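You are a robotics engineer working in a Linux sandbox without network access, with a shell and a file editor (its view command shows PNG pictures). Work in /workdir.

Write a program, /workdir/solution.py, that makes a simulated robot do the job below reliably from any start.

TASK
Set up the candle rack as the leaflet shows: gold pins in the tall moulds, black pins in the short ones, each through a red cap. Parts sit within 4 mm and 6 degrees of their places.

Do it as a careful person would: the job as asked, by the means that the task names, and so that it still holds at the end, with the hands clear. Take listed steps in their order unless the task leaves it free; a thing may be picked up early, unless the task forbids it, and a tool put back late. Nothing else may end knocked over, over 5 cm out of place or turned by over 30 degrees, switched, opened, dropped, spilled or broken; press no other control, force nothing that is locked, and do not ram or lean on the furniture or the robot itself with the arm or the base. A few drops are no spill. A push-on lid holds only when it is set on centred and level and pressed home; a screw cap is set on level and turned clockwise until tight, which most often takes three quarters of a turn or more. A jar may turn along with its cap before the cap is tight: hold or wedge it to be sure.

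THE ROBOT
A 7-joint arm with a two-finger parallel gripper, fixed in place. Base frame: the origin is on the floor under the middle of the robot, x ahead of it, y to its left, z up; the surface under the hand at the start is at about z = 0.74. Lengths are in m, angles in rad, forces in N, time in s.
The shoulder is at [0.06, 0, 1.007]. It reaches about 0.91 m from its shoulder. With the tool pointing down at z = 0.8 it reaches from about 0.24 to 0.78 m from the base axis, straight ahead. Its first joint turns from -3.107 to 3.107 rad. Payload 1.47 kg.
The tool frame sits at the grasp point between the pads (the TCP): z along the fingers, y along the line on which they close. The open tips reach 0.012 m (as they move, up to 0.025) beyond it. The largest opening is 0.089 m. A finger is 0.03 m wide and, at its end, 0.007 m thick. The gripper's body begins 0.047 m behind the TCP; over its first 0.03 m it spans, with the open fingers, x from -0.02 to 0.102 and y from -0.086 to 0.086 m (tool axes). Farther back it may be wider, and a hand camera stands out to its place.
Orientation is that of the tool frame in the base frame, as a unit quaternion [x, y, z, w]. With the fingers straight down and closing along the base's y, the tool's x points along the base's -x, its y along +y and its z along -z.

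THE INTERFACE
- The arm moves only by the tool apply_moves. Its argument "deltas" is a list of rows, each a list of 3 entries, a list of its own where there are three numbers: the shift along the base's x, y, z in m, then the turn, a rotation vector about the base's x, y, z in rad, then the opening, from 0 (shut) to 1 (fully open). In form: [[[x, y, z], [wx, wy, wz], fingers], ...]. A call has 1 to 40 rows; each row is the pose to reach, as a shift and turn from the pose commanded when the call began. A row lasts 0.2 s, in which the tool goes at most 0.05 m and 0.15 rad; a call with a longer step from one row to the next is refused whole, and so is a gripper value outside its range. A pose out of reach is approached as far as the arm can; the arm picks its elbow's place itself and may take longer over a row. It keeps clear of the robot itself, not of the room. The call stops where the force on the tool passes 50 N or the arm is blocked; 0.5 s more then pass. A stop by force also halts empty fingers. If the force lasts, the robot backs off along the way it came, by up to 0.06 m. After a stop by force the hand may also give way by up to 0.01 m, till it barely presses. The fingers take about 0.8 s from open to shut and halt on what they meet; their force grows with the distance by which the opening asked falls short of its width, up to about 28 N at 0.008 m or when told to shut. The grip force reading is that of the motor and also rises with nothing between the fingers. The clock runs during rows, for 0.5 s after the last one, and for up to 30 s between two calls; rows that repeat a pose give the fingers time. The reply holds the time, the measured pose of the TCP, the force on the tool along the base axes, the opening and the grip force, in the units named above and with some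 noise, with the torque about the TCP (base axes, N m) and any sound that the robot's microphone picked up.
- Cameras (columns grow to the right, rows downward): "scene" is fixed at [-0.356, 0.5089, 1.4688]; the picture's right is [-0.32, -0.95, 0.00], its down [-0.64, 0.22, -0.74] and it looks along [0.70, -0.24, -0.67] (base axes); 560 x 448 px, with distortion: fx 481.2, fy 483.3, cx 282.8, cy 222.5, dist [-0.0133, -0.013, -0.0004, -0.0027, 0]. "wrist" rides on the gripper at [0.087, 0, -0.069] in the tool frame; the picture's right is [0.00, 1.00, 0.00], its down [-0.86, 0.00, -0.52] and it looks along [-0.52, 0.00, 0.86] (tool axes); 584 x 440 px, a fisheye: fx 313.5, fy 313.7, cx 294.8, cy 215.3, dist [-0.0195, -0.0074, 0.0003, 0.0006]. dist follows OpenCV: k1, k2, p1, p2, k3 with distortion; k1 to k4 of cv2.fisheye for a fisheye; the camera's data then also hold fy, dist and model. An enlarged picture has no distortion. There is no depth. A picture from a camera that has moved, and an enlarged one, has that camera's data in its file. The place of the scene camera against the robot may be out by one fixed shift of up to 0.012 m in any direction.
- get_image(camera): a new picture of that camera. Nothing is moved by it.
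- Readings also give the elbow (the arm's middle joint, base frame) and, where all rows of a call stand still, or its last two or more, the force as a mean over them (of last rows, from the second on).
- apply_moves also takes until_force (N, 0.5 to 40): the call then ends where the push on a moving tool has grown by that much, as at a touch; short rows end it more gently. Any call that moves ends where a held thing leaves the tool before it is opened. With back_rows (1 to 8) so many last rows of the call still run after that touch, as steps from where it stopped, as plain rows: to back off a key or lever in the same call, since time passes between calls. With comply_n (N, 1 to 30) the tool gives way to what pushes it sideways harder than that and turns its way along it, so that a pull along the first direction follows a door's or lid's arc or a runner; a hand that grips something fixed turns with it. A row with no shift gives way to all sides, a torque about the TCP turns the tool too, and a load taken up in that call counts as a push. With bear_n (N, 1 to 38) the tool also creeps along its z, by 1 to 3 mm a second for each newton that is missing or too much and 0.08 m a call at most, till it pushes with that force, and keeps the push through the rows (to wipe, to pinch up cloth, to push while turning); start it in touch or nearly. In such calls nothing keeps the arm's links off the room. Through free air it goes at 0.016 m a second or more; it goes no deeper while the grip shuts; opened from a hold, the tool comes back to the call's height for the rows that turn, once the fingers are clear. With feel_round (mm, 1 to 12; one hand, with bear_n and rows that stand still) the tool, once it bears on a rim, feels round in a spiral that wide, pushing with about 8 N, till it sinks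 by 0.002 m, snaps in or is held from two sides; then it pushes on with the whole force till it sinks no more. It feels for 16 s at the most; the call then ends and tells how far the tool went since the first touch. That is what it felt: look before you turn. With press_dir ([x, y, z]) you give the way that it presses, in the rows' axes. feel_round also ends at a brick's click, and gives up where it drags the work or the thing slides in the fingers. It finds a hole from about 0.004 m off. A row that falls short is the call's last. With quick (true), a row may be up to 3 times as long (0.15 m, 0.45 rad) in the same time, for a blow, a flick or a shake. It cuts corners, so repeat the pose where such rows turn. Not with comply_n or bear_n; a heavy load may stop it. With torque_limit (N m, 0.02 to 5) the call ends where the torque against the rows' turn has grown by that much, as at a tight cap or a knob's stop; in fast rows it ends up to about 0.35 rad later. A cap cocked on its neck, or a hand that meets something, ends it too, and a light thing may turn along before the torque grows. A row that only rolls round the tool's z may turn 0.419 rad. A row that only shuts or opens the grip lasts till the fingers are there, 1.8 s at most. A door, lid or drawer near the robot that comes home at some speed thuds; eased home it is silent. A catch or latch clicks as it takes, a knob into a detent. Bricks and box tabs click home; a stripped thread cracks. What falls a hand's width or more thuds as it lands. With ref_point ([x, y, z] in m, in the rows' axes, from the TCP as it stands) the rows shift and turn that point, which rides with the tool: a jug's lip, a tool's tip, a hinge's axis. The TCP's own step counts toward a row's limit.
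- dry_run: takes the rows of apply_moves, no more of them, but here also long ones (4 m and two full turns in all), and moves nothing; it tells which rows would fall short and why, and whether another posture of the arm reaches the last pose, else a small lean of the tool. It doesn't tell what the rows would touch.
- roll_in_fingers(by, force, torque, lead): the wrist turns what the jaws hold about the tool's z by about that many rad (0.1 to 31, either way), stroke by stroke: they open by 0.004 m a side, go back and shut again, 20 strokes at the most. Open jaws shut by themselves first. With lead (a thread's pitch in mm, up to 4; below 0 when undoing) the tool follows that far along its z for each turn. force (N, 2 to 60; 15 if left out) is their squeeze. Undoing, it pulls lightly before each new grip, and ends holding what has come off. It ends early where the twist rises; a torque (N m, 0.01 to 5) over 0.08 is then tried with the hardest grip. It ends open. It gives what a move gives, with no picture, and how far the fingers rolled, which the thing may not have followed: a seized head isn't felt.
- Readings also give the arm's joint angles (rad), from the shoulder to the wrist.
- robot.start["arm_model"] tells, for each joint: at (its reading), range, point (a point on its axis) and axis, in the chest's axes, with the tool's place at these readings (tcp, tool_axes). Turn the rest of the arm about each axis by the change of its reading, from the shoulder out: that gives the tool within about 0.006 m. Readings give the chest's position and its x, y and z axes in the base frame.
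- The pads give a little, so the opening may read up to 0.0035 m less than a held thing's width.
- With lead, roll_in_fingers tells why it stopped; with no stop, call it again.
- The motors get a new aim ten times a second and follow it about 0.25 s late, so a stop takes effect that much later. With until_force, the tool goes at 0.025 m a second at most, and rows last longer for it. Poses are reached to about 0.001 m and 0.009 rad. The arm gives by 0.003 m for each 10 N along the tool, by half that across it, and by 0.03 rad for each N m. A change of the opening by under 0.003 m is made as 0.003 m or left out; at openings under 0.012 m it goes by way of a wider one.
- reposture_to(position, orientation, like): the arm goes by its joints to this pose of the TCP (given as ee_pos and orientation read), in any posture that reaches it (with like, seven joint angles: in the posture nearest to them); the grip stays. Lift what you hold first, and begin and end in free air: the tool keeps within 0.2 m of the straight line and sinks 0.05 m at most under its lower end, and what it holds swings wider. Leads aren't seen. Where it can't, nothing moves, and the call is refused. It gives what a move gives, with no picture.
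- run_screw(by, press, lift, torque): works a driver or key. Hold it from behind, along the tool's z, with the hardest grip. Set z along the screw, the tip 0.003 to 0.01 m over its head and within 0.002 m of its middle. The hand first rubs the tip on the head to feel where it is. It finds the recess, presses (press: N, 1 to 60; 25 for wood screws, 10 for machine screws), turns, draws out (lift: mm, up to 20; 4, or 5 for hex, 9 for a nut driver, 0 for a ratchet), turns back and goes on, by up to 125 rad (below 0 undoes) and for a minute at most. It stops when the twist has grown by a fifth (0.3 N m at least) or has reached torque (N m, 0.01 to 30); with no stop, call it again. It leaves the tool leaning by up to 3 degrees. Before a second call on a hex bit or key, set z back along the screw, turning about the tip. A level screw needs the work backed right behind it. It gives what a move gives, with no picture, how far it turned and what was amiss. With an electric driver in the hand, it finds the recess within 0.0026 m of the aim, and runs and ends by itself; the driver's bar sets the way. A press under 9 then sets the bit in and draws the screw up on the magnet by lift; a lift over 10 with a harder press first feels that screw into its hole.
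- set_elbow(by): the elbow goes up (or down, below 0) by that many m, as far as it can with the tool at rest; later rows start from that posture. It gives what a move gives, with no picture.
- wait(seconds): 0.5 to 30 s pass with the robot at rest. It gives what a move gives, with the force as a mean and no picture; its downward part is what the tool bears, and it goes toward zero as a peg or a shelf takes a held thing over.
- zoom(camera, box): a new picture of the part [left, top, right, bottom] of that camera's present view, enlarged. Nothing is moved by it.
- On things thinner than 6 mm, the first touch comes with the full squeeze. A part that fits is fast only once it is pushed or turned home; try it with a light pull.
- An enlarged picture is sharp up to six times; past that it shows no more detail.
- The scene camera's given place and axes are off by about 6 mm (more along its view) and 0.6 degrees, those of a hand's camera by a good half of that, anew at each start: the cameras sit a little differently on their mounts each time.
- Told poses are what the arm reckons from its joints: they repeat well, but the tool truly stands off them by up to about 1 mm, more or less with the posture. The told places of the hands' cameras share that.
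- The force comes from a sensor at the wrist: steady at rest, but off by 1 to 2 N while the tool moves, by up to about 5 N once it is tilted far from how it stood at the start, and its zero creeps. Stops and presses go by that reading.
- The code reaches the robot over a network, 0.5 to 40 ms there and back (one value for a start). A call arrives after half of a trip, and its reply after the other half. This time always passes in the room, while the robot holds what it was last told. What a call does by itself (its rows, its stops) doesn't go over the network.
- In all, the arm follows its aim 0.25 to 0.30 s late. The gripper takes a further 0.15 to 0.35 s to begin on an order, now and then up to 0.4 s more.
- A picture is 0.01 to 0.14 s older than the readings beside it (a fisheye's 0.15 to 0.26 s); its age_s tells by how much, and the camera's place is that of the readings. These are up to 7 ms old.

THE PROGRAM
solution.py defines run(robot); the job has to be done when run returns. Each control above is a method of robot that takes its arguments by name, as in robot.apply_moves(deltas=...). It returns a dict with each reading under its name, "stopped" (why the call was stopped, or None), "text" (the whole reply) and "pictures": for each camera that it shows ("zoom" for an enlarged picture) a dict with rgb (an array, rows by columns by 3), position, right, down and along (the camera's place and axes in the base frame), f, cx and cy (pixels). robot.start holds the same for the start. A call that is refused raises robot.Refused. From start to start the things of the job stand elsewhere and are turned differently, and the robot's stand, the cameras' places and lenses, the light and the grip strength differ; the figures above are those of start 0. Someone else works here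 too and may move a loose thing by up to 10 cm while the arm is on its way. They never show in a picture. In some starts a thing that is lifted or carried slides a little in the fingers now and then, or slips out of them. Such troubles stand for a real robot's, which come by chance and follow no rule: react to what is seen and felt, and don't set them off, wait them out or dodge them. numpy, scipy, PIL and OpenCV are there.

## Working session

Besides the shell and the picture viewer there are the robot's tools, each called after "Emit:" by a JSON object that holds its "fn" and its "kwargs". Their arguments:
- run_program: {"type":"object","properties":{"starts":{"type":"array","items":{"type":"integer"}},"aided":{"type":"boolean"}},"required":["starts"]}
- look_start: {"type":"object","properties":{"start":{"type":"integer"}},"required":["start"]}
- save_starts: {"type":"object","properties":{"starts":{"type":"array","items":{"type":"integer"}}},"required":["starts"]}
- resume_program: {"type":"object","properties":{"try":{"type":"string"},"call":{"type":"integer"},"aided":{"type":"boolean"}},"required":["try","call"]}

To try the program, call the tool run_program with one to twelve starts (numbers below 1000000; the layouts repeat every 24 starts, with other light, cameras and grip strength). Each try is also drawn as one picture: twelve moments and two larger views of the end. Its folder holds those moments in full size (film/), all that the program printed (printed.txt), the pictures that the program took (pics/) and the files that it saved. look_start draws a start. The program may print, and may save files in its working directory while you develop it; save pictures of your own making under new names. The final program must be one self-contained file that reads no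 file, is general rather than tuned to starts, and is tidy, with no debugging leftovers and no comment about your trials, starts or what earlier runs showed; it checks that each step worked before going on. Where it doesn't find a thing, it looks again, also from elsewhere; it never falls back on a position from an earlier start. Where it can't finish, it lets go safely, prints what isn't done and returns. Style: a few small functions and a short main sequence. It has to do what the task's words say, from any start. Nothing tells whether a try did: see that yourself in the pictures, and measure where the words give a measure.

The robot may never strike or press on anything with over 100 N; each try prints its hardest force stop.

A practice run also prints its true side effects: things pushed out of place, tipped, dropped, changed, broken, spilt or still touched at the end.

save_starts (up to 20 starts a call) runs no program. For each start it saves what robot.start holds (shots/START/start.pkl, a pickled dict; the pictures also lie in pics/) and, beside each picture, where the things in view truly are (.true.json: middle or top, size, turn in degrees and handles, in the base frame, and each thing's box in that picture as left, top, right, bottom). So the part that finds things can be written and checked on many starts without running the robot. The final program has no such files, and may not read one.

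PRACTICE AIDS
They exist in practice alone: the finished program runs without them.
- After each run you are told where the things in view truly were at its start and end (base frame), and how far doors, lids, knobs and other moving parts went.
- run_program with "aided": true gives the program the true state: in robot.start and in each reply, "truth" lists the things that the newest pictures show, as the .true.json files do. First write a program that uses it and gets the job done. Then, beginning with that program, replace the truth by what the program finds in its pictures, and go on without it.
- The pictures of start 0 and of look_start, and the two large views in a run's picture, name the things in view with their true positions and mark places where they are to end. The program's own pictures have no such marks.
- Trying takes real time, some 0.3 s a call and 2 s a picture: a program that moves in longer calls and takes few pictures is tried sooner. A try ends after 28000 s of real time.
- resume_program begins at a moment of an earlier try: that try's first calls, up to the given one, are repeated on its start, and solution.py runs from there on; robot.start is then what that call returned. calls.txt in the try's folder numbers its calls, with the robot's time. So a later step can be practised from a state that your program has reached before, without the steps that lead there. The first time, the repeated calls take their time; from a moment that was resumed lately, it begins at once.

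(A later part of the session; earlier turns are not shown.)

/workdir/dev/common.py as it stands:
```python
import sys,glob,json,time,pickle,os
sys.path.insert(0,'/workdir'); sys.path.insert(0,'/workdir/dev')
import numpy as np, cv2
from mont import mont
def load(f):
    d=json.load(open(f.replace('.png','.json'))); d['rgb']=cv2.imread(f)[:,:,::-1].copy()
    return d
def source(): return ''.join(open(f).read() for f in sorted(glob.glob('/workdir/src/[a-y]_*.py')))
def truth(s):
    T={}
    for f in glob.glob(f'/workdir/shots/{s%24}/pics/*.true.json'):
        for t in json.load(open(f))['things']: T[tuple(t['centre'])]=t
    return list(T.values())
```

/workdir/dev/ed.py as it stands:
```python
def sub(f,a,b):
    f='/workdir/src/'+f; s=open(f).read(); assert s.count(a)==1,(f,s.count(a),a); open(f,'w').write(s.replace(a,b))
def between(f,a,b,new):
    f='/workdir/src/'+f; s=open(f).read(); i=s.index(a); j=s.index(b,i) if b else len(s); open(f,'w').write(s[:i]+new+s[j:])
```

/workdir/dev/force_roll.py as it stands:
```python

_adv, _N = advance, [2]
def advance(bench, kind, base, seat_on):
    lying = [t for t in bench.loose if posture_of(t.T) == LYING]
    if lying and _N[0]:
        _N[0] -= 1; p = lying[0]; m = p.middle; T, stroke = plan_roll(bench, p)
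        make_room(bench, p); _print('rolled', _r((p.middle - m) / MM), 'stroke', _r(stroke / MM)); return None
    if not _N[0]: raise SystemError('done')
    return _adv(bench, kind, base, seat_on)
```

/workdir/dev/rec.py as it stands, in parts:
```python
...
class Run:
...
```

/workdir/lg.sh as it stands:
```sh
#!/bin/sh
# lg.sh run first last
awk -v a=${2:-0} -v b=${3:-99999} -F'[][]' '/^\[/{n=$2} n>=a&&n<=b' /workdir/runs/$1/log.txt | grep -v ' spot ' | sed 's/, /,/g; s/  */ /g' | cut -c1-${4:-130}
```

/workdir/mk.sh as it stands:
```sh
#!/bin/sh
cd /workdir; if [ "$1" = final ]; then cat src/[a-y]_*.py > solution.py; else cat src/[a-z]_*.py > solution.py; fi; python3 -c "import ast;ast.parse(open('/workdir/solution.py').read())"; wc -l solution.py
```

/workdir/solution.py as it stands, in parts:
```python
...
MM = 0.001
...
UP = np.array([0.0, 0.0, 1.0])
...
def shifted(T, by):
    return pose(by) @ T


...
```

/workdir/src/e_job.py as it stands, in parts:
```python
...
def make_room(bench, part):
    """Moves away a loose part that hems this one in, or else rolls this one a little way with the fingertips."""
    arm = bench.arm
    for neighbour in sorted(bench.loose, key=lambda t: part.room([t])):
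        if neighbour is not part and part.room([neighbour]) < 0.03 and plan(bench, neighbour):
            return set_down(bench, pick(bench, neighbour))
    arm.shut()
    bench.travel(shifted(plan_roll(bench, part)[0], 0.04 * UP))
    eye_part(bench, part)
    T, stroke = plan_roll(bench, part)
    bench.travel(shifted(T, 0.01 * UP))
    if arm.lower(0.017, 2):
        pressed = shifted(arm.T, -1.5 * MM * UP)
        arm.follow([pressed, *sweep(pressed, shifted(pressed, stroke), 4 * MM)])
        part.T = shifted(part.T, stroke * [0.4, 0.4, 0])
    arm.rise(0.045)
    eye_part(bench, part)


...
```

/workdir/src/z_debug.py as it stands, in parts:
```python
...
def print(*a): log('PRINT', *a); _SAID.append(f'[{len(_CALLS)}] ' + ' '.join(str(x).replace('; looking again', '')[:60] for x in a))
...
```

```bash
cd /workdir; ./lg.sh 023_start54 25 50 150 | grep -v elbow; ./lg.sh 024_start54 28 49 150 | grep -v -E 'elbow|File|\^|~' | head -24; cd dev; python3 - <<'E'
from rec import *
ims=[]
for r,a,b in (('023_start54',30,47),('024_start54',32,49)):
    R=Run(r)
    print(r,[(n,os.path.basename(f)) for n,f in R.pic.items() if a<=n<=b])
    for i,(n,kw,rep) in enumerate(R.calls):
        if a<=i+1<=b and n=='apply_moves': print(i+1,rep['ee_pos'],rep['force'],rep['width'],kw.get('until_force'))
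E
```

```text
[28] fit L_identify short mould q0.50 m43 d [1.4,-2.9,1.3] [-1.8,-0.0,0.0] at [583.7,237.8,760.9] axis [0.93,0.37,0.0] rival short mould m40
[28] fit L_identify short mould q0.51 m48 d [-0.0,-0.0,-0.0] [-0.0,-0.0,-0.0] at [583.7,237.8,761.0] axis [0.93,0.37,0.0] rival short mould m44
[28] surveyed; missing [] [('short mould',1)]
[28] ROOM short mould at [583.7,237.8,761.0] axis [-0.93,-0.37,-0.0] r 0.575
[32] fit L_eye_part short mould q0.71 m33 d [0.1,-3.8,-0.2] [-3.5,0.1,0.0] at [583.7,238.5,761.1] axis [-0.93,-0.38,0.0] 
[34] lower 17.0 hit moved [0.3,-0.1,-9.2] F [0.1,0.0,0.5] w 0.0
[37] fit L_eye_part short mould q0.77 m36 d [-0.1,-0.3,0.1] [-0.6,0.1,0.0] at [574.7,261.3,761.0] axis [-0.93,-0.37,0.0] 
[37] ROOM short mould at [574.7,261.3,761.0] axis [-0.93,-0.37,0.0] r 0.577
[42] fit L_eye_part short mould q0.74 m36 d [0.0,0.6,-0.4] [0.1,0.0,-0.0] at [574.8,261.0,761.0] axis [-0.93,-0.37,0.0] 
[44] lower 17.0 free moved [0.7,-0.3,-17.0] F [0.2,0.2,0.0] w 0.0
[46] fit L_eye_part short mould q0.07 m-24 d [-0.0,-0.4,0.2] [-0.4,0.0,-0.0] at [582.6,265.8,761.0] axis [-0.95,-0.3,0.0] 
[46] PRINT the short mould is not where it was
[48] SURVEY
[29] fit L_identify gold pin q0.56 m72 d [0.9,4.2,0.3] [4.6,0.3,0.0] at [669.7,-193.0,749.4] axis [0.96,-0.25,-0.13] rival gold pin m-89
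[29] surveyed; missing [] [('gold pin',1)]
[29] ROOM gold pin at [669.7,-193.0,749.4] axis [0.96,-0.25,-0.13] r 0.64
[29] PICK cap at [709.1,-235.4,746.9] r 0.69
[33] fit L_eye_part cap q0.82 m85 d [0.2,-0.3,-0.4] [0.0,0.0,0.0] at [708.7,-236.5,746.4] rival cap m-5
[34] bring 1 calls err [0.44,-0.51,-0.18] [0.1,-0.1,-0.3]
[35] lower 14.7 free moved [0.5,-0.1,-14.4] F [0.1,0.1,-0.1] w 0.0659
[36] held twist -84 lean 0 w 0.0515 to [648.0,-300.0] posture 0 twist -2 lean 0
[39] lower 33.0 hit moved [1.0,-0.5,-20.4] F [0.2,0.5,0.3] w 0.0515
[41] ROOM gold pin at [669.7,-193.0,749.4] axis [0.96,-0.25,-0.13] r 0.64
[44] fit L_eye_part gold pin q0.64 m39 d [-2.8,-1.5,-0.3] [-0.4,1.3,-0.0] at [669.4,-194.0,750.8] axis [0.96,-0.24,-0.15] 
[46] lower 17.0 hit moved [-0.7,0.4,-12.2] F [0.3,0.5,0.2] w 0.0
[49] fit L_eye_part gold pin q0.66 m30 d [0.2,-0.2,-0.4] [0.2,-0.1,0.0] at [669.1,-195.6,750.7] axis [0.96,-0.25,-0.15] 
[49] Traceback (most recent call last):
 try: _run(_Rec(robot))
 bench.arm.rise(.05); bench.survey(); assemble(bench); bench.arm.rise(.1)
 install(bench,'gold pin' if mould.kind == 'tall mould' else 'black pin',mould,pose(4 * MM * UP))
 return real(bench,*a)
 part = step(bench,kind,base,seat_on)
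 if not _N[0]: raise SystemError('done')
SystemError: done

023_start54 [(32, '231_zoom.png'), (37, '234_zoom.png'), (42, '239_zoom.png'), (46, '244_zoom.png')]
30 [0.5835, 0.2343, 0.9161] [0.2, 0.0, -0.3] 0.0 None
31 [0.5835, 0.2383, 0.8463] [0.1, 0.0, -0.1] 0.0 None
33 [0.5836, 0.2387, 0.8163] [-0.2, 0.5, -0.1] 0.0 None
34 [0.5839, 0.2386, 0.8071] [0.1, 0.0, 0.5] 0.0 2
35 [0.5721, 0.2692, 0.8069] [0.0, 1.0, 2.9] 0.0 None
36 [0.5718, 0.2679, 0.8503] [0.1, 0.3, 0.0] 0.0 None
38 [0.5718, 0.2679, 0.8503] [0.1, 0.4, -0.2] 0.0 None
39 [0.575, 0.2623, 0.9149] [0.2, 0.4, -0.2] 0.0 None
40 [0.5744, 0.261, 0.8462] [0.3, 0.2, 0.1] 0.0 None
43 [0.5741, 0.2615, 0.8169] [0.1, 0.2, 0.0] 0.0 None
44 [0.5748, 0.2612, 0.7999] [0.2, 0.2, 0.0] 0.0 2
45 [0.5748, 0.2618, 0.845] [0.4, 0.3, -0.3] 0.0 None
47 [0.5748, 0.2617, 0.8448] [0.3, 0.3, -0.4] 0.0121 None
024_start54 [(33, '336_zoom.png'), (44, '338_wrist.png'), (49, '340_zoom.png')]
32 [0.7093, -0.2359, 0.7951] [0.2, 0.3, 0.0] 0.0659 None
34 [0.7083, -0.236, 0.779] [0.2, 0.3, -0.3] 0.0659 None
35 [0.7088, -0.2361, 0.7646] [0.1, 0.1, -0.1] 0.0659 4
36 [0.7088, -0.236, 0.7648] [0.2, 0.1, 0.0] 0.0515 None
37 [0.6474, -0.2994, 0.7887] [0.3, 0.1, 0.0] 0.0515 None
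38 [0.6472, -0.2993, 0.7853] [0.3, 0.3, -0.4] 0.0515 None
39 [0.6482, -0.2998, 0.7649] [0.2, 0.5, 0.3] 0.0515 3
40 [0.6477, -0.2993, 0.765] [0.2, 0.2, 0.1] 0.0628 None
41 [0.6478, -0.2996, 0.8102] [0.3, 0.2, -0.3] 0.0628 None
42 [0.6478, -0.2996, 0.8101] [0.4, 0.1, -0.4] 0.0 None
43 [0.611, -0.177, 0.8386] [-0.2, 0.4, 0.0] 0.0 None
45 [0.6115, -0.1796, 0.8112] [0.0, 0.4, 0.0] 0.0 None
46 [0.6108, -0.1792, 0.799] [0.3, 0.5, 0.2] 0.0 2
47 [0.6017, -0.2105, 0.7989] [0.2, 0.2, 2.2] 0.0 None
48 [0.6014, -0.2097, 0.8425] [0.0, 0.2, -0.4] 0.0 None
```

```bash
cd /workdir/dev; python3 - <<'E'
from ed import *
sub('e_job.py','pressed = shifted(arm.T, -1.5 * MM * UP)','pressed = shifted(arm.T, -3 * MM * UP)')
E
sed -i 's/_N = advance, \[2\]/_N = advance, [4]/; s/raise SystemError(.done.)/raise KeyError/' force_roll.py; python3 resume.py 020_start54 261 3; cat force_roll.py >> ../solution.py
```

```text
1342 solution.py
```

Emit:
{"fn": "resume_program", "kwargs": {"try": "020_start54", "call": 261}}

```text
start 54: the program ran to its end; ended at 906 s after 69 calls; force stops 0; side effects: none; picture: runs/025_start54/film.png
truly, at the start (base frame, m): candle rack middle [0.51, 0.018, 0.775], turned -90.0 degrees; hole plate middle [0.311, 0.005, 0.758], turned -90.0 degrees; tall candle mould middle [0.641, 0.146, 0.795], turned 80.0 degrees; long wick pin middle [0.559, -0.164, 0.805], turned 159.0 degrees; centring cap middle [0.454, 0.506, 0.746], turned 173.0 degrees; tall candle mould middle [0.464, 0.342, 0.795], turned -114.0 degrees; long wick pin middle [0.631, -0.064, 0.805], turned -72.0 degrees; centring cap middle [0.404, 0.208, 0.746], turned -86.0 degrees; tall candle mould middle [0.539, 0.46, 0.795], turned 11.0 degrees; long wick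 pin middle [0.4, -0.406, 0.805], turned 171.0 degrees; centring cap middle [0.312, 0.187, 0.746], turned -175.0 degrees; short candle mould middle [0.325, 0.283, 0.776], turned 69.0 degrees; short wick pin middle [0.522, -0.349, 0.786], turned -129.0 degrees; centring cap middle [0.398, -0.314, 0.746], turned -176.0 degrees; short candle mould middle [0.555, 0.359, 0.776], turned 76.0 degrees; short wick pin middle [0.337, -0.208, 0.786], turned 124.0 degrees
truly, at the end (base frame, m): candle rack middle [0.51, 0.018, 0.775], turned -90.0 degrees; hole plate middle [0.511, 0.018, 0.799], turned -90.0 degrees; tall candle mould middle [0.547, 0.018, 0.82], turned 108.0 degrees; long wick pin middle [0.675, -0.185, 0.75], turned 66.0 degrees; centring cap middle [0.454, 0.506, 0.746], turned 173.0 degrees; tall candle mould middle [0.547, 0.092, 0.82], turned -143.0 degrees; long wick pin middle [0.631, -0.064, 0.805], turned -72.0 degrees; centring cap middle [0.404, 0.208, 0.746], turned -86.0 degrees; tall candle mould middle [0.548, -0.058, 0.82], turned -79.0 degrees; long wick pin middle [0.4, -0.406, 0.805], turned 171.0 degrees; centring cap middle [0.312, 0.187, 0.746], turned -175.0 degrees; short candle mould middle [0.474, 0.092, 0.801], turned 40.0 degrees; short wick pin middle [0.522, -0.349, 0.786], turned -129.0 degrees; centring cap middle [0.398, -0.314, 0.746], turned -176.0 degrees; short candle mould middle [0.474, 0.018, 0.801], turned 46.0 degrees; short wick pin middle [0.337, -0.208, 0.786], turned 124.0 degrees
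rolled [0.0, 0.0, 0.0] stroke [6.5, 31.3, -0.0]
rolled [-1.9, -9.8, 0.5] stroke [-9.7, -30.5, 0.0]
rolled [1.1, -0.3, 0.1] stroke [3.5, 31.8, -0.0]
rolled [6.5, 19.3, -0.6] stroke [2.6, 31.9, -0.0]
ile "solution.py", line 1358, in _run
    bench.arm.rise(.05); bench.survey(); assemble(bench); bench.arm.rise(.1)
                                         ~~~~~~~~^^^^^^^
  File "solution.py", line 1231, in assemble
    install(bench, 'gold pin' if mould.kind == 'tall mould' else 'black pin', mould, pose(4 * MM * UP))
    ~~~~~~~^^^^^^^^^^^^^^^^^^^^^^^^^^^^^^^^^^^^^^^^^^^^^^^^^^^^^^^^^^^^^^^^^^^^^^^^^^^^^^^^^^^^^^^^^^^^
  File "solution.py", line 1355, in skip
    return real(bench, *a)
  File "solution.py", line 1209, in install
    part = step(bench, kind, base, seat_on)
  File "solution.py", line 1367, in advance
    if not _N[0]: raise KeyError
                  ^^^^^^^^^^^^^^
KeyError

0 said; last [] calls 67 real 107
```

```bash
cd /workdir; ./lg.sh 025_start54 40 99 150 | grep -v -E 'elbow|File|\^|~' | head -24; cd dev; python3 - <<'E'
from rec import *
R=Run('025_start54')
for i,(n,kw,rep) in enumerate(R.calls):
    if 44<=i+1 and n=='apply_moves': print(i+1,rep['ee_pos'],rep['force'],rep['width'],kw.get('until_force'))
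E
```

```text
[41] ROOM gold pin at [669.7,-192.9,748.4] axis [0.96,-0.25,-0.14] r 0.64
[44] fit L_eye_part gold pin q0.71 m49 d [-1.4,-1.2,-0.4] [-0.8,0.7,-0.0] at [669.4,-193.2,749.1] axis [0.96,-0.24,-0.15] 
[46] lower 17.0 hit moved [0.7,0.0,-10.7] F [0.3,0.1,0.1] w 0.0
[49] fit L_eye_part gold pin q0.72 m42 d [0.3,-0.8,0.3] [-0.5,-0.1,-0.0] at [667.8,-202.7,748.9] axis [0.98,-0.16,-0.15] 
[49] ROOM gold pin at [667.8,-202.7,748.9] axis [0.98,-0.16,-0.15] r 0.641
[52] fit L_eye_part gold pin q0.56 m27 d [1.3,0.7,0.4] [0.5,-0.5,-0.0] at [668.1,-202.7,748.1] axis [0.97,-0.17,-0.14] 
[54] lower 17.0 hit moved [0.4,-0.3,-9.3] F [0.4,0.4,0.8] w 0.0
[57] fit L_eye_part gold pin q0.62 m36 d [-1.9,-3.4,0.3] [-2.0,0.8,-0.0] at [668.9,-203.0,749.0] axis [0.98,-0.14,-0.16] 
[57] ROOM gold pin at [668.9,-203.0,749.0] axis [0.98,-0.14,-0.16] r 0.642
[61] fit L_eye_part gold pin q0.70 m48 d [-0.2,2.1,-0.1] [0.9,0.1,0.0] at [668.9,-202.0,749.2] axis [0.98,-0.15,-0.16] 
[64] lower 17.0 hit moved [-0.1,0.0,-10.6] F [0.4,0.2,0.4] w 0.0
[67] fit L_eye_part gold pin q0.47 m14 d [1.1,3.8,0.8] [1.8,-0.5,-0.0] at [675.3,-183.7,748.4] axis [0.94,-0.32,-0.15] 
[67] Traceback (most recent call last):
 try: _run(_Rec(robot))
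 bench.arm.rise(.05); bench.survey(); assemble(bench); bench.arm.rise(.1)
 install(bench,'gold pin' if mould.kind == 'tall mould' else 'black pin',mould,pose(4 * MM * UP))
 return real(bench,*a)
 part = step(bench,kind,base,seat_on)
 if not _N[0]: raise KeyError
KeyError

45 [0.6112, -0.1783, 0.8099] [0.0, 0.1, 0.1] 0.0 None
46 [0.6119, -0.1783, 0.7992] [0.3, 0.1, 0.1] 0.0 2
47 [0.6032, -0.2092, 0.7988] [0.4, 0.2, 3.9] 0.0 None
48 [0.6025, -0.2087, 0.8407] [0.1, 0.0, -0.3] 0.0 None
50 [0.6025, -0.2088, 0.8408] [0.1, 0.0, -0.2] 0.0 None
51 [0.6082, -0.1922, 0.8395] [0.2, 0.4, -0.3] 0.0 None
53 [0.6086, -0.1925, 0.8085] [0.3, 0.1, 0.1] 0.0 None
54 [0.609, -0.1928, 0.7992] [0.4, 0.4, 0.8] 0.0 2
55 [0.6138, -0.1614, 0.7993] [0.4, 0.0, 4.2] 0.0 None
56 [0.6124, -0.1605, 0.8409] [0.2, 0.5, -0.4] 0.0 None
58 [0.6123, -0.1606, 0.8409] [0.2, 0.4, -0.4] 0.0 None
59 [0.6095, -0.1909, 0.9146] [0.4, 0.2, 0.1] 0.0 None
60 [0.6095, -0.1946, 0.8397] [0.5, 0.4, -0.1] 0.0 None
62 [0.6104, -0.1928, 0.9148] [0.2, 0.5, -0.2] 0.0 None
63 [0.6096, -0.193, 0.81] [0.3, 0.4, -0.1] 0.0 None
64 [0.6095, -0.193, 0.7994] [0.4, 0.2, 0.4] 0.0 2
65 [0.6139, -0.1609, 0.7994] [0.5, 0.1, 3.7] 0.0 None
66 [0.6124, -0.1609, 0.8416] [0.4, 0.2, -0.1] 0.0 None
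```

```bash
cd /workdir; ./mk.sh; cp -r src old/src_026; cat > sum.sh <<'E'
#!/bin/sh
for d in /workdir/runs/$1_start*; do r=$(basename $d); echo "== $r"; /workdir/lg.sh $r 0 9999 120 | grep -E 'PRINT|ROOM|DROP|Traceback|surveyed.*(\(|missing \[.[a-z])' | grep -v 'PRINT dropped'; done
E
chmod +x sum.sh
```

```text
1342 solution.py
```

Emit:
{"fn": "run_program", "kwargs": {"starts": [72,73,74,75,76,77,78,79,80,81,82,83]}}

```text
start 72: the program ran to its end; ended at 881 s after 371 calls; force stops 0; side effects: none; picture: runs/026_start72/film.png
truly, at the start (base frame, m): candle rack middle [0.506, 0.293, 0.775], turned -45.0 degrees; hole plate middle [0.356, 0.171, 0.758], turned -31.0 degrees; tall candle mould middle [0.205, 0.489, 0.795], turned -135.0 degrees; long wick pin middle [0.663, 0.207, 0.805], turned -157.0 degrees; centring cap middle [0.114, 0.483, 0.746], turned -147.0 degrees; tall candle mould middle [0.65, 0.384, 0.795], turned -141.0 degrees; long wick pin middle [0.697, 0.322, 0.805], turned 81.0 degrees; centring cap middle [0.157, 0.637, 0.746], turned -41.0 degrees; tall candle mould middle [0.328, 0.486, 0.795], turned -162.0 degrees; long wick pin middle [0.668, -0.034, 0.805], turned -139.0 degrees; centring cap middle [0.244, 0.326, 0.746], turned -32.0 degrees; short candle mould middle [0.505, 0.492, 0.776], turned -160.0 degrees; short wick pin middle [0.531, 0.029, 0.786], turned -147.0 degrees; centring cap middle [0.585, -0.113, 0.746], turned 111.0 degrees; short candle mould middle [0.438, 0.529, 0.776], turned -65.0 degrees; short wick pin middle [0.494, -0.04, 0.786], turned -10.0 degrees
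truly, at the end (base frame, m): candle rack middle [0.506, 0.293, 0.775], turned -45.0 degrees; hole plate middle [0.506, 0.294, 0.799], turned -45.0 degrees; tall candle mould middle [0.479, 0.372, 0.82], turned -166.0 degrees; long wick pin middle [0.533, 0.32, 0.834], turned -142.0 degrees; centring cap middle [0.532, 0.32, 0.872], turned 108.0 degrees; tall candle mould middle [0.584, 0.268, 0.82], turned -155.0 degrees; long wick pin middle [0.585, 0.268, 0.834], turned 81.0 degrees; centring cap middle [0.481, 0.268, 0.834], turned -116.0 degrees; tall candle mould middle [0.532, 0.32, 0.82], turned 139.0 degrees; long wick pin middle [0.479, 0.372, 0.834], turned -95.0 degrees; centring cap middle [0.479, 0.372, 0.872], turned -92.0 degrees; short candle mould middle [0.534, 0.216, 0.801], turned -175.0 degrees; short wick pin middle [0.482, 0.269, 0.815], turned -117.0 degrees; centring cap middle [0.584, 0.268, 0.872], turned 111.0 degrees; short candle mould middle [0.481, 0.268, 0.801], turned -49.0 degrees; centring cap middle [0.533, 0.216, 0.834], turned -42.0 degrees
0 said; last [] calls 371 real 607

start 73: the program ran to its end; ended at 948 s after 400 calls; force stops 0; side effects: none; picture: runs/026_start73/film.png
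truly, at the start (base frame, m): candle rack middle [0.579, 0.32, 0.775], turned 140.0 degrees; hole plate middle [0.379, 0.171, 0.758], turned -44.0 degrees; tall candle mould middle [0.407, 0.458, 0.795], turned -113.0 degrees; long wick pin middle [0.506, 0.028, 0.805], turned 79.0 degrees; centring cap middle [0.042, 0.48, 0.746], turned -72.0 degrees; tall candle mould middle [0.397, 0.62, 0.795], turned -113.0 degrees; long wick pin middle [0.738, 0.015, 0.805], turned -103.0 degrees; centring cap middle [0.191, 0.418, 0.746], turned 125.0 degrees; tall candle mould middle [0.186, 0.574, 0.795], turned 98.0 degrees; long wick pin middle [0.757, 0.084, 0.805], turned 144.0 degrees; centring cap middle [0.134, 0.357, 0.746], turned -39.0 degrees; short candle mould middle [0.458, 0.54, 0.776], turned 29.0 degrees; short wick pin middle [0.516, 0.197, 0.786], turned -108.0 degrees; centring cap middle [0.63, -0.042, 0.746], turned -43.0 degrees; short candle mould middle [0.245, 0.632, 0.776], turned 83.0 degrees; short wick pin middle [0.817, -0.068, 0.786], turned 129.0 degrees
truly, at the end (base frame, m): candle rack middle [0.579, 0.32, 0.775], turned 140.0 degrees; hole plate middle [0.579, 0.32, 0.799], turned -40.0 degrees; tall candle mould middle [0.546, 0.396, 0.82], turned -137.0 degrees; long wick pin middle [0.547, 0.396, 0.834], turned 114.0 degrees; centring cap middle [0.66, 0.3, 0.872], turned -172.0 degrees; tall candle mould middle [0.66, 0.3, 0.82], turned 176.0 degrees; long wick pin middle [0.604, 0.348, 0.834], turned -68.0 degrees; centring cap middle [0.604, 0.348, 0.872], turned 40.0 degrees; tall candle mould middle [0.604, 0.348, 0.82], turned 35.0 degrees; long wick pin middle [0.659, 0.301, 0.834], turned 164.0 degrees; centring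 cap middle [0.546, 0.396, 0.872], turned -110.0 degrees; short candle mould middle [0.611, 0.244, 0.801], turned -11.0 degrees; short wick pin middle [0.556, 0.292, 0.815], turned -104.0 degrees; centring cap middle [0.555, 0.292, 0.834], turned -38.0 degrees; short candle mould middle [0.555, 0.292, 0.801], turned 43.0 degrees; short wick pin middle [0.612, 0.245, 0.815], turned 149.0 degrees
0 said; last [] calls 400 real 626

start 74: the program ran to its end; ended at 1021 s after 426 calls; force stops 0; side effects: none; picture: runs/026_start74/film.png
truly, at the start (base frame, m): candle rack middle [0.502, 0.353, 0.775], turned -46.0 degrees; hole plate middle [0.358, 0.231, 0.758], turned -52.0 degrees; tall candle mould middle [0.322, 0.664, 0.795], turned 7.0 degrees; long wick pin middle [0.623, 0.149, 0.805], turned 66.0 degrees; centring cap middle [0.206, 0.452, 0.746], turned -54.0 degrees; tall candle mould middle [0.345, 0.467, 0.795], turned -55.0 degrees; long wick pin middle [0.799, 0.159, 0.805], turned -21.0 degrees; centring cap middle [0.089, 0.669, 0.746], turned 58.0 degrees; tall candle mould middle [0.251, 0.389, 0.795], turned 150.0 degrees; long wick pin middle [0.824, 0.252, 0.805], turned -36.0 degrees; centring cap middle [0.137, 0.519, 0.746], turned 61.0 degrees; short candle mould middle [0.204, 0.577, 0.776], turned 124.0 degrees; short wick pin middle [0.594, 0.42, 0.786], turned -72.0 degrees; centring cap middle [0.803, 0.036, 0.746], turned 116.0 degrees; short candle mould middle [0.202, 0.694, 0.776], turned -163.0 degrees; short wick pin middle [0.727, 0.252, 0.786], turned 89.0 degrees
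truly, at the end (base frame, m): candle rack middle [0.502, 0.353, 0.775], turned -46.0 degrees; hole plate middle [0.502, 0.353, 0.799], turned 134.0 degrees; tall candle mould middle [0.581, 0.324, 0.82], turned -69.0 degrees; long wick pin middle [0.478, 0.433, 0.834], turned 95.0 degrees; centring cap middle [0.529, 0.379, 0.872], turned -130.0 degrees; tall candle mould middle [0.53, 0.38, 0.82], turned -117.0 degrees; long wick pin middle [0.53, 0.38, 0.834], turned 8.0 degrees; centring cap middle [0.475, 0.329, 0.834], turned -33.0 degrees; tall candle mould middle [0.477, 0.433, 0.82], turned 134.0 degrees; long wick pin middle [0.581, 0.324, 0.834], turned -21.0 degrees; centring cap middle [0.581, 0.325, 0.872], turned -30.0 degrees; short candle mould middle [0.425, 0.381, 0.801], turned 94.0 degrees; short wick pin middle [0.476, 0.329, 0.815], turned -74.0 degrees; centring cap middle [0.528, 0.274, 0.834], turned 115.0 degrees; short candle mould middle [0.528, 0.275, 0.801], turned 151.0 degrees; short wick pin middle [0.528, 0.275, 0.815], turned 104.0 degrees
1 said; last ['[132] the short mould is not where it was'] calls 426 real 667

start 75: the program ran to its end; ended at 756 s after 302 calls; force stops 0; side effects: wax mould on the floor; picture: runs/026_start75/film.png
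truly, at the start (base frame, m): candle rack middle [0.471, 0.018, 0.775], turned -99.0 degrees; hole plate middle [0.279, 0.072, 0.758], turned -85.0 degrees; tall candle mould middle [0.636, 0.29, 0.795], turned -172.0 degrees; long wick pin middle [0.463, -0.213, 0.805], turned 51.0 degrees; centring cap middle [0.282, 0.46, 0.746], turned 168.0 degrees; tall candle mould middle [0.535, 0.343, 0.795], turned 157.0 degrees; long wick pin middle [0.359, -0.259, 0.805], turned 143.0 degrees; centring cap middle [0.498, 0.248, 0.746], turned -94.0 degrees; tall candle mould middle [0.463, 0.469, 0.795], turned 112.0 degrees; long wick pin middle [0.555, -0.289, 0.805], turned 151.0 degrees; centring cap middle [0.37, 0.529, 0.746], turned -138.0 degrees; short candle mould middle [0.3, 0.357, 0.776], turned 148.0 degrees; short wick pin middle [0.583, -0.368, 0.786], turned -66.0 degrees; centring cap middle [0.254, -0.269, 0.746], turned -146.0 degrees; short candle mould middle [0.271, 0.538, 0.776], turned 25.0 degrees; short wick pin middle [0.275, -0.146, 0.786], turned -168.0 degrees
truly, at the end (base frame, m): candle rack middle [0.471, 0.018, 0.775], turned -99.0 degrees; hole plate middle [0.472, 0.019, 0.799], turned -99.0 degrees; tall candle mould middle [0.497, -0.061, 0.82], turned -163.0 degrees; long wick pin middle [0.463, -0.213, 0.805], turned 51.0 degrees; centring cap middle [0.282, 0.46, 0.746], turned 168.0 degrees; tall candle mould middle [0.521, 0.086, 0.82], turned 133.0 degrees; long wick pin middle [0.359, -0.259, 0.805], turned 143.0 degrees; centring cap middle [0.498, 0.248, 0.746], turned -94.0 degrees; tall candle mould middle [0.51, 0.013, 0.82], turned 101.0 degrees; long wick pin middle [0.555, -0.289, 0.805], turned 151.0 degrees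; centring cap middle [0.37, 0.529, 0.746], turned -138.0 degrees; short candle mould middle [0.437, 0.025, 0.801], turned 93.0 degrees; short wick pin middle [0.583, -0.368, 0.786], turned -66.0 degrees; centring cap middle [0.254, -0.269, 0.746], turned -146.0 degrees; short wick pin middle [0.275, -0.146, 0.786], turned -168.0 degrees; centring cap middle [0.353, -0.399, 0.746], turned 66.0 degrees
4 said; last ['[300] Stopped: a short mould could not be put in. Not in place: 1 x short mould, 3 x gold pin, 3 x black pin, 6 x cap'] calls 302 real 671

start 76: the program ran to its end; ended at 894 s after 368 calls; force stops 0; side effects: none; picture: runs/026_start76/film.png
truly, at the start (base frame, m): candle rack middle [0.56, 0.045, 0.775], turned -93.0 degrees; hole plate middle [0.379, 0.075, 0.758], turned -92.0 degrees; tall candle mould middle [0.67, 0.271, 0.795], turned 25.0 degrees; long wick pin middle [0.687, -0.349, 0.805], turned 34.0 degrees; centring cap middle [0.362, 0.282, 0.746], turned 139.0 degrees; tall candle mould middle [0.694, 0.154, 0.795], turned 105.0 degrees; long wick pin middle [0.5, -0.234, 0.805], turned -55.0 degrees; centring cap middle [0.463, 0.249, 0.746], turned -179.0 degrees; tall candle mould middle [0.344, 0.526, 0.795], turned 142.0 degrees; long wick pin middle [0.331, -0.111, 0.805], turned -65.0 degrees; centring cap middle [0.374, 0.386, 0.746], turned 75.0 degrees; short candle mould middle [0.584, 0.256, 0.776], turned 136.0 degrees; short wick pin middle [0.704, -0.195, 0.786], turned 158.0 degrees; centring cap middle [0.326, -0.199, 0.746], turned 4.0 degrees; short candle mould middle [0.525, 0.436, 0.776], turned 154.0 degrees; short wick pin middle [0.6, -0.17, 0.786], turned -165.0 degrees
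truly, at the end (base frame, m): candle rack middle [0.56, 0.045, 0.775], turned -93.0 degrees; hole plate middle [0.561, 0.045, 0.799], turned -93.0 degrees; tall candle mould middle [0.594, -0.031, 0.82], turned -53.0 degrees; long wick pin middle [0.594, -0.032, 0.834], turned 61.0 degrees; centring cap middle [0.594, -0.031, 0.872], turned 31.0 degrees; tall candle mould middle [0.598, 0.044, 0.82], turned 132.0 degrees; long wick pin middle [0.598, 0.044, 0.834], turned -29.0 degrees; centring cap middle [0.524, 0.047, 0.834], turned 163.0 degrees; tall candle mould middle [0.602, 0.117, 0.82], turned 93.0 degrees; long wick pin middle [0.602, 0.116, 0.834], turned -38.0 degrees; centring cap middle [0.521, -0.027, 0.834], turned -18.0 degrees; short candle mould middle [0.529, 0.122, 0.801], turned 118.0 degrees; short wick pin middle [0.521, -0.026, 0.815], turned 170.0 degrees; centring cap middle [0.602, 0.117, 0.872], turned 75.0 degrees; short candle mould middle [0.524, 0.047, 0.801], turned 121.0 degrees; short wick pin middle [0.524, 0.048, 0.815], turned -138.0 degrees
0 said; last [] calls 368 real 610

start 77: the program ran to its end; ended at 1043 s after 434 calls; force stops 0; side effects: none; picture: runs/026_start77/film.png
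truly, at the start (base frame, m): candle rack middle [0.555, -0.221, 0.775], turned -119.0 degrees; hole plate middle [0.333, -0.208, 0.758], turned -92.0 degrees; tall candle mould middle [0.42, -0.025, 0.795], turned -163.0 degrees; long wick pin middle [0.39, -0.494, 0.805], turned -54.0 degrees; centring cap middle [0.612, 0.016, 0.746], turned 156.0 degrees; tall candle mould middle [0.451, 0.199, 0.795], turned 16.0 degrees; long wick pin middle [0.379, -0.408, 0.805], turned 32.0 degrees; centring cap middle [0.519, 0.029, 0.746], turned -19.0 degrees; tall candle mould middle [0.587, 0.193, 0.795], turned -71.0 degrees; long wick pin middle [0.544, -0.556, 0.805], turned -128.0 degrees; centring cap middle [0.293, 0.186, 0.746], turned 25.0 degrees; short candle mould middle [0.304, 0.045, 0.776], turned 139.0 degrees; short wick pin middle [0.365, -0.612, 0.786], turned 123.0 degrees; centring cap middle [0.444, -0.678, 0.746], turned 113.0 degrees; short candle mould middle [0.652, 0.105, 0.776], turned 64.0 degrees; short wick pin middle [0.633, -0.425, 0.786], turned -60.0 degrees
truly, at the end (base frame, m): candle rack middle [0.555, -0.221, 0.775], turned -119.0 degrees; hole plate middle [0.556, -0.221, 0.799], turned 61.0 degrees; tall candle mould middle [0.625, -0.174, 0.82], turned -177.0 degrees; long wick pin middle [0.589, -0.239, 0.834], turned -22.0 degrees; centring cap middle [0.56, -0.138, 0.834], turned 157.0 degrees; tall candle mould middle [0.589, -0.239, 0.82], turned 2.0 degrees; long wick pin middle [0.625, -0.174, 0.834], turned 64.0 degrees; centring cap middle [0.589, -0.24, 0.872], turned -92.0 degrees; tall candle mould middle [0.553, -0.304, 0.82], turned -160.0 degrees; long wick pin middle [0.553, -0.304, 0.834], turned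 -112.0 degrees; centring cap middle [0.626, -0.173, 0.872], turned -3.0 degrees; short candle mould middle [0.56, -0.139, 0.801], turned 110.0 degrees; centring cap middle [0.49, -0.269, 0.834], turned 99.0 degrees; short candle mould middle [0.49, -0.268, 0.801], turned 21.0 degrees; short wick pin middle [0.523, -0.203, 0.815], turned -59.0 degrees; centring cap middle [0.523, -0.204, 0.834], turned -63.0 degrees
0 said; last [] calls 434 real 673

start 78: the program ran to its end; ended at 1201 s after 461 calls; force stops 0; side effects: none; picture: runs/026_start78/film.png
truly, at the start (base frame, m): candle rack middle [0.51, 0.018, 0.775], turned -90.0 degrees; hole plate middle [0.311, 0.005, 0.758], turned -90.0 degrees; tall candle mould middle [0.641, 0.146, 0.795], turned 80.0 degrees; long wick pin middle [0.559, -0.164, 0.805], turned 159.0 degrees; centring cap middle [0.454, 0.506, 0.746], turned 173.0 degrees; tall candle mould middle [0.464, 0.342, 0.795], turned -114.0 degrees; long wick pin middle [0.631, -0.064, 0.805], turned -72.0 degrees; centring cap middle [0.404, 0.208, 0.746], turned -86.0 degrees; tall candle mould middle [0.539, 0.46, 0.795], turned 11.0 degrees; long wick pin middle [0.4, -0.406, 0.805], turned 171.0 degrees; centring cap middle [0.312, 0.187, 0.746], turned -175.0 degrees; short candle mould middle [0.325, 0.283, 0.776], turned 69.0 degrees; short wick pin middle [0.522, -0.349, 0.786], turned -129.0 degrees; centring cap middle [0.398, -0.314, 0.746], turned -176.0 degrees; short candle mould middle [0.555, 0.359, 0.776], turned 76.0 degrees; short wick pin middle [0.337, -0.208, 0.786], turned 124.0 degrees
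truly, at the end (base frame, m): candle rack middle [0.51, 0.018, 0.775], turned -90.0 degrees; hole plate middle [0.511, 0.018, 0.799], turned -90.0 degrees; tall candle mould middle [0.548, 0.092, 0.82], turned 79.0 degrees; long wick pin middle [0.549, 0.092, 0.834], turned -171.0 degrees; centring cap middle [0.474, 0.018, 0.834], turned 171.0 degrees; tall candle mould middle [0.549, -0.056, 0.82], turned -57.0 degrees; long wick pin middle [0.549, -0.056, 0.834], turned -73.0 degrees; centring cap middle [0.547, 0.018, 0.872], turned -86.0 degrees; tall candle mould middle [0.548, 0.019, 0.82], turned 13.0 degrees; long wick pin middle [0.548, 0.019, 0.834], turned -144.0 degrees; centring cap middle [0.549, 0.092, 0.872], turned -159.0 degrees; short candle mould middle [0.474, 0.092, 0.801], turned 39.0 degrees; short wick pin middle [0.475, -0.056, 0.815], turned -113.0 degrees; centring cap middle [0.474, 0.093, 0.834], turned -101.0 degrees; short candle mould middle [0.474, -0.056, 0.801], turned 31.0 degrees; short wick pin middle [0.475, 0.093, 0.815], turned 169.0 degrees
2 said; last ['[118] the tall mould slipped out of the fingers'] calls 461 real 769

start 79: the program ran to its end; ended at 939 s after 388 calls; force stops 0; side effects: none; picture: runs/026_start79/film.png
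truly, at the start (base frame, m): candle rack middle [0.581, 0.012, 0.775], turned 88.0 degrees; hole plate middle [0.381, -0.04, 0.758], turned -90.0 degrees; tall candle mould middle [0.497, 0.187, 0.795], turned -74.0 degrees; long wick pin middle [0.588, -0.447, 0.805], turned -19.0 degrees; centring cap middle [0.402, 0.237, 0.746], turned -122.0 degrees; tall candle mould middle [0.401, 0.146, 0.795], turned -167.0 degrees; long wick pin middle [0.411, -0.227, 0.805], turned -37.0 degrees; centring cap middle [0.541, 0.266, 0.746], turned 101.0 degrees; tall candle mould middle [0.613, 0.199, 0.795], turned -13.0 degrees; long wick pin middle [0.701, -0.155, 0.805], turned -28.0 degrees; centring cap middle [0.414, 0.34, 0.746], turned 175.0 degrees; short candle mould middle [0.608, 0.347, 0.776], turned 33.0 degrees; short wick pin middle [0.405, -0.526, 0.786], turned -133.0 degrees; centring cap middle [0.304, -0.236, 0.746], turned 129.0 degrees; short candle mould middle [0.515, 0.376, 0.776], turned 33.0 degrees; short wick pin middle [0.4, -0.308, 0.786], turned 55.0 degrees
truly, at the end (base frame, m): candle rack middle [0.581, 0.012, 0.775], turned 88.0 degrees; hole plate middle [0.582, 0.011, 0.799], turned 88.0 degrees; tall candle mould middle [0.619, 0.01, 0.82], turned -61.0 degrees; long wick pin middle [0.616, -0.065, 0.834], turned 24.0 degrees; centring cap middle [0.62, 0.01, 0.872], turned -94.0 degrees; tall candle mould middle [0.622, 0.084, 0.82], turned 176.0 degrees; long wick pin middle [0.622, 0.084, 0.834], turned 6.0 degrees; centring cap middle [0.545, 0.013, 0.834], turned 115.0 degrees; tall candle mould middle [0.616, -0.065, 0.82], turned -75.0 degrees; long wick pin middle [0.62, 0.01, 0.834], turned -15.0 degrees; centring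 cap middle [0.616, -0.065, 0.872], turned 83.0 degrees; short candle mould middle [0.545, 0.013, 0.801], turned 1.0 degrees; short wick pin middle [0.544, -0.061, 0.815], turned -75.0 degrees; centring cap middle [0.622, 0.084, 0.872], turned -143.0 degrees; short candle mould middle [0.548, 0.086, 0.801], turned 1.0 degrees; centring cap middle [0.547, 0.085, 0.834], turned 165.0 degrees
0 said; last [] calls 388 real 634

start 80: the program ran to its end; ended at 953 s after 400 calls; force stops 0; side effects: none; picture: runs/026_start80/film.png
truly, at the start (base frame, m): candle rack middle [0.506, 0.293, 0.775], turned -45.0 degrees; hole plate middle [0.429, 0.144, 0.758], turned -44.0 degrees; tall candle mould middle [0.267, 0.402, 0.795], turned 145.0 degrees; long wick pin middle [0.618, 0.129, 0.805], turned -55.0 degrees; centring cap middle [0.176, 0.65, 0.746], turned 11.0 degrees; tall candle mould middle [0.383, 0.563, 0.795], turned 82.0 degrees; long wick pin middle [0.754, 0.177, 0.805], turned 90.0 degrees; centring cap middle [0.127, 0.369, 0.746], turned -134.0 degrees; tall candle mould middle [0.237, 0.31, 0.795], turned 79.0 degrees; long wick pin middle [0.739, -0.002, 0.805], turned -30.0 degrees; centring cap middle [0.106, 0.483, 0.746], turned 127.0 degrees; short candle mould middle [0.351, 0.388, 0.776], turned 130.0 degrees; short wick pin middle [0.714, -0.089, 0.786], turned 132.0 degrees; centring cap middle [0.577, 0.41, 0.746], turned 49.0 degrees; short candle mould middle [-0.004, 0.42, 0.776], turned -69.0 degrees; short wick pin middle [0.579, -0.102, 0.786], turned 93.0 degrees
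truly, at the end (base frame, m): candle rack middle [0.506, 0.293, 0.775], turned -45.0 degrees; hole plate middle [0.506, 0.293, 0.799], turned -45.0 degrees; tall candle mould middle [0.532, 0.319, 0.82], turned 85.0 degrees; long wick pin middle [0.481, 0.373, 0.834], turned -26.0 degrees; centring cap middle [0.533, 0.215, 0.834], turned -61.0 degrees; tall candle mould middle [0.585, 0.267, 0.82], turned 20.0 degrees; long wick pin middle [0.586, 0.267, 0.834], turned 104.0 degrees; centring cap middle [0.48, 0.372, 0.872], turned 151.0 degrees; tall candle mould middle [0.48, 0.372, 0.82], turned 59.0 degrees; long wick pin middle [0.532, 0.319, 0.834], turned 0.0 degrees; centring cap middle [0.532, 0.319, 0.872], turned 22.0 degrees; short candle mould middle [0.48, 0.267, 0.801], turned 40.0 degrees; short wick pin middle [0.48, 0.267, 0.815], turned 176.0 degrees; centring cap middle [0.48, 0.268, 0.834], turned 4.0 degrees; short candle mould middle [0.428, 0.319, 0.801], turned -129.0 degrees; centring cap middle [0.585, 0.267, 0.872], turned 44.0 degrees
0 said; last [] calls 400 real 645

start 81: the program ran to its end; ended at 985 s after 404 calls; force stops 0; side effects: none; picture: runs/026_start81/film.png
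truly, at the start (base frame, m): candle rack middle [0.456, -0.139, 0.775], turned -92.0 degrees; hole plate middle [0.279, -0.086, 0.758], turned -94.0 degrees; tall candle mould middle [0.606, 0.134, 0.795], turned 118.0 degrees; long wick pin middle [0.214, -0.378, 0.805], turned 16.0 degrees; centring cap middle [0.386, 0.117, 0.746], turned 160.0 degrees; tall candle mould middle [0.474, 0.165, 0.795], turned 46.0 degrees; long wick pin middle [0.435, -0.546, 0.805], turned 5.0 degrees; centring cap middle [0.361, 0.343, 0.746], turned -174.0 degrees; tall candle mould middle [0.526, 0.247, 0.795], turned -27.0 degrees; long wick pin middle [0.43, -0.377, 0.805], turned 3.0 degrees; centring cap middle [0.257, 0.23, 0.746], turned 39.0 degrees; short candle mould middle [0.224, 0.347, 0.776], turned -65.0 degrees; short wick pin middle [0.448, -0.432, 0.786], turned -96.0 degrees; centring cap middle [0.323, -0.322, 0.746], turned -141.0 degrees; short candle mould middle [0.501, 0.077, 0.776], turned 55.0 degrees; short wick pin middle [0.26, -0.62, 0.786], turned 164.0 degrees
truly, at the end (base frame, m): candle rack middle [0.456, -0.139, 0.775], turned -92.0 degrees; hole plate middle [0.456, -0.14, 0.799], turned -92.0 degrees; tall candle mould middle [0.49, -0.216, 0.82], turned 55.0 degrees; long wick pin middle [0.496, -0.068, 0.834], turned 94.0 degrees; centring cap middle [0.494, -0.141, 0.872], turned 82.0 degrees; tall candle mould middle [0.497, -0.067, 0.82], turned 29.0 degrees; long wick pin middle [0.491, -0.217, 0.834], turned 32.0 degrees; centring cap middle [0.423, -0.064, 0.834], turned 108.0 degrees; tall candle mould middle [0.493, -0.141, 0.82], turned -105.0 degrees; long wick pin middle [0.493, -0.141, 0.834], turned 33.0 degrees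; centring cap middle [0.496, -0.067, 0.872], turned -59.0 degrees; short candle mould middle [0.421, -0.138, 0.801], turned -141.0 degrees; centring cap middle [0.49, -0.217, 0.872], turned -132.0 degrees; short candle mould middle [0.417, -0.212, 0.801], turned 4.0 degrees; short wick pin middle [0.417, -0.213, 0.815], turned -153.0 degrees; centring cap middle [0.416, -0.212, 0.834], turned -72.0 degrees
1 said; last ['[348] the cap slipped out of the fingers'] calls 404 real 669

start 82: the program ran to its end; ended at 1115 s after 462 calls; force stops 0; side effects: none; picture: runs/026_start82/film.png
truly, at the start (base frame, m): candle rack middle [0.515, 0.334, 0.775], turned -46.0 degrees; hole plate middle [0.383, 0.194, 0.758], turned -36.0 degrees; tall candle mould middle [0.11, 0.329, 0.795], turned 179.0 degrees; long wick pin middle [0.701, 0.208, 0.805], turned 0.0 degrees; centring cap middle [0.255, 0.5, 0.746], turned 85.0 degrees; tall candle mould middle [0.021, 0.442, 0.795], turned -176.0 degrees; long wick pin middle [0.581, 0.109, 0.805], turned 10.0 degrees; centring cap middle [0.352, 0.465, 0.746], turned 36.0 degrees; tall candle mould middle [0.182, 0.374, 0.795], turned 117.0 degrees; long wick pin middle [0.707, -0.019, 0.805], turned 156.0 degrees; centring cap middle [0.209, 0.6, 0.746], turned 104.0 degrees; short candle mould middle [0.2, 0.27, 0.776], turned -56.0 degrees; short wick pin middle [0.673, -0.106, 0.786], turned -44.0 degrees; centring cap middle [0.742, -0.138, 0.746], turned -33.0 degrees; short candle mould middle [0.297, 0.374, 0.776], turned 124.0 degrees; short wick pin middle [0.839, -0.022, 0.786], turned -112.0 degrees
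truly, at the end (base frame, m): candle rack middle [0.515, 0.334, 0.775], turned -46.0 degrees; hole plate middle [0.516, 0.334, 0.799], turned -46.0 degrees; tall candle mould middle [0.492, 0.413, 0.82], turned 147.0 degrees; long wick pin middle [0.596, 0.305, 0.834], turned 14.0 degrees; centring cap middle [0.492, 0.413, 0.872], turned 99.0 degrees; tall candle mould middle [0.595, 0.305, 0.82], turned 92.0 degrees; long wick pin middle [0.492, 0.414, 0.834], turned 38.0 degrees; centring cap middle [0.543, 0.36, 0.872], turned -70.0 degrees; tall candle mould middle [0.543, 0.359, 0.82], turned 40.0 degrees; long wick pin middle [0.543, 0.359, 0.834], turned -160.0 degrees; centring cap middle [0.595, 0.305, 0.872], turned 13.0 degrees; short candle mould middle [0.439, 0.363, 0.801], turned -73.0 degrees; short wick pin middle [0.491, 0.309, 0.815], turned -1.0 degrees; centring cap middle [0.49, 0.309, 0.834], turned -19.0 degrees; short candle mould middle [0.49, 0.309, 0.801], turned 108.0 degrees; short wick pin middle [0.541, 0.255, 0.815], turned -83.0 degrees
2 said; last ['[305] the black pin slipped out of the fingers'] calls 462 real 720

start 83: the program ran to its end; ended at 917 s after 372 calls; force stops 0; side effects: none; picture: runs/026_start83/film.png
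truly, at the start (base frame, m): candle rack middle [0.503, 0.361, 0.775], turned -62.0 degrees; hole plate middle [0.317, 0.238, 0.758], turned -47.0 degrees; tall candle mould middle [0.385, 0.552, 0.795], turned -134.0 degrees; long wick pin middle [0.612, -0.044, 0.805], turned -52.0 degrees; centring cap middle [0.295, 0.462, 0.746], turned 95.0 degrees; tall candle mould middle [0.242, 0.404, 0.795], turned 39.0 degrees; long wick pin middle [0.683, 0.025, 0.805], turned -127.0 degrees; centring cap middle [-0.012, 0.551, 0.746], turned 131.0 degrees; tall candle mould middle [0.107, 0.413, 0.795], turned 166.0 degrees; long wick pin middle [0.705, 0.105, 0.805], turned -122.0 degrees; centring cap middle [0.268, 0.623, 0.746], turned -79.0 degrees; short candle mould middle [0.218, 0.523, 0.776], turned -42.0 degrees; short wick pin middle [0.5, -0.028, 0.786], turned -180.0 degrees; centring cap middle [0.721, -0.047, 0.746], turned 145.0 degrees; short candle mould middle [0.145, 0.343, 0.776], turned 168.0 degrees; short wick pin middle [0.518, 0.125, 0.786], turned 119.0 degrees
truly, at the end (base frame, m): candle rack middle [0.503, 0.361, 0.775], turned -62.0 degrees; hole plate middle [0.503, 0.361, 0.799], turned 118.0 degrees; tall candle mould middle [0.571, 0.314, 0.82], turned -120.0 degrees; long wick pin middle [0.501, 0.445, 0.834], turned -8.0 degrees; centring cap middle [0.501, 0.444, 0.872], turned 109.0 degrees; tall candle mould middle [0.536, 0.379, 0.82], turned 53.0 degrees; long wick pin middle [0.536, 0.379, 0.834], turned -83.0 degrees; centring cap middle [0.536, 0.378, 0.872], turned 129.0 degrees; tall candle mould middle [0.501, 0.445, 0.82], turned 120.0 degrees; long wick pin middle [0.572, 0.314, 0.834], turned -109.0 degrees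; centring cap middle [0.471, 0.344, 0.834], turned -81.0 degrees; short candle mould middle [0.47, 0.344, 0.801], turned -75.0 degrees; centring cap middle [0.507, 0.279, 0.834], turned 128.0 degrees; short candle mould middle [0.436, 0.41, 0.801], turned 137.0 degrees; short wick pin middle [0.471, 0.344, 0.815], turned 148.0 degrees; centring cap middle [0.572, 0.314, 0.872], turned -175.0 degrees
0 said; last [] calls 372 real 613
```

```bash
cd /workdir; ./sum.sh 026
```

```text
== 026_start72
== 026_start73
== 026_start74
[132] PRINT the short mould is not where it was
== 026_start75
[78] PRINT the tall mould slipped out of the fingers
[129] PRINT the tall mould slipped out of the fingers
[218] PRINT the short mould slipped out of the fingers
[300] surveyed; missing ['short mould'] []
[300] PRINT Stopped: a short mould could not be put in. Not in place: 1 x short mould,3 x gold pin,3 x black pin,6 x cap
== 026_start76
== 026_start77
== 026_start78
[56] PRINT the tall mould slipped out of the fingers
[94] surveyed; missing [] [('tall mould',1)]
[118] PRINT the tall mould slipped out of the fingers
[148] surveyed; missing [] [('tall mould',1)]
== 026_start79
== 026_start80
== 026_start81
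[348] PRINT the cap slipped out of the fingers
== 026_start82
[136] PRINT the short mould is not where it was
[305] PRINT the black pin slipped out of the fingers
== 026_start83
```

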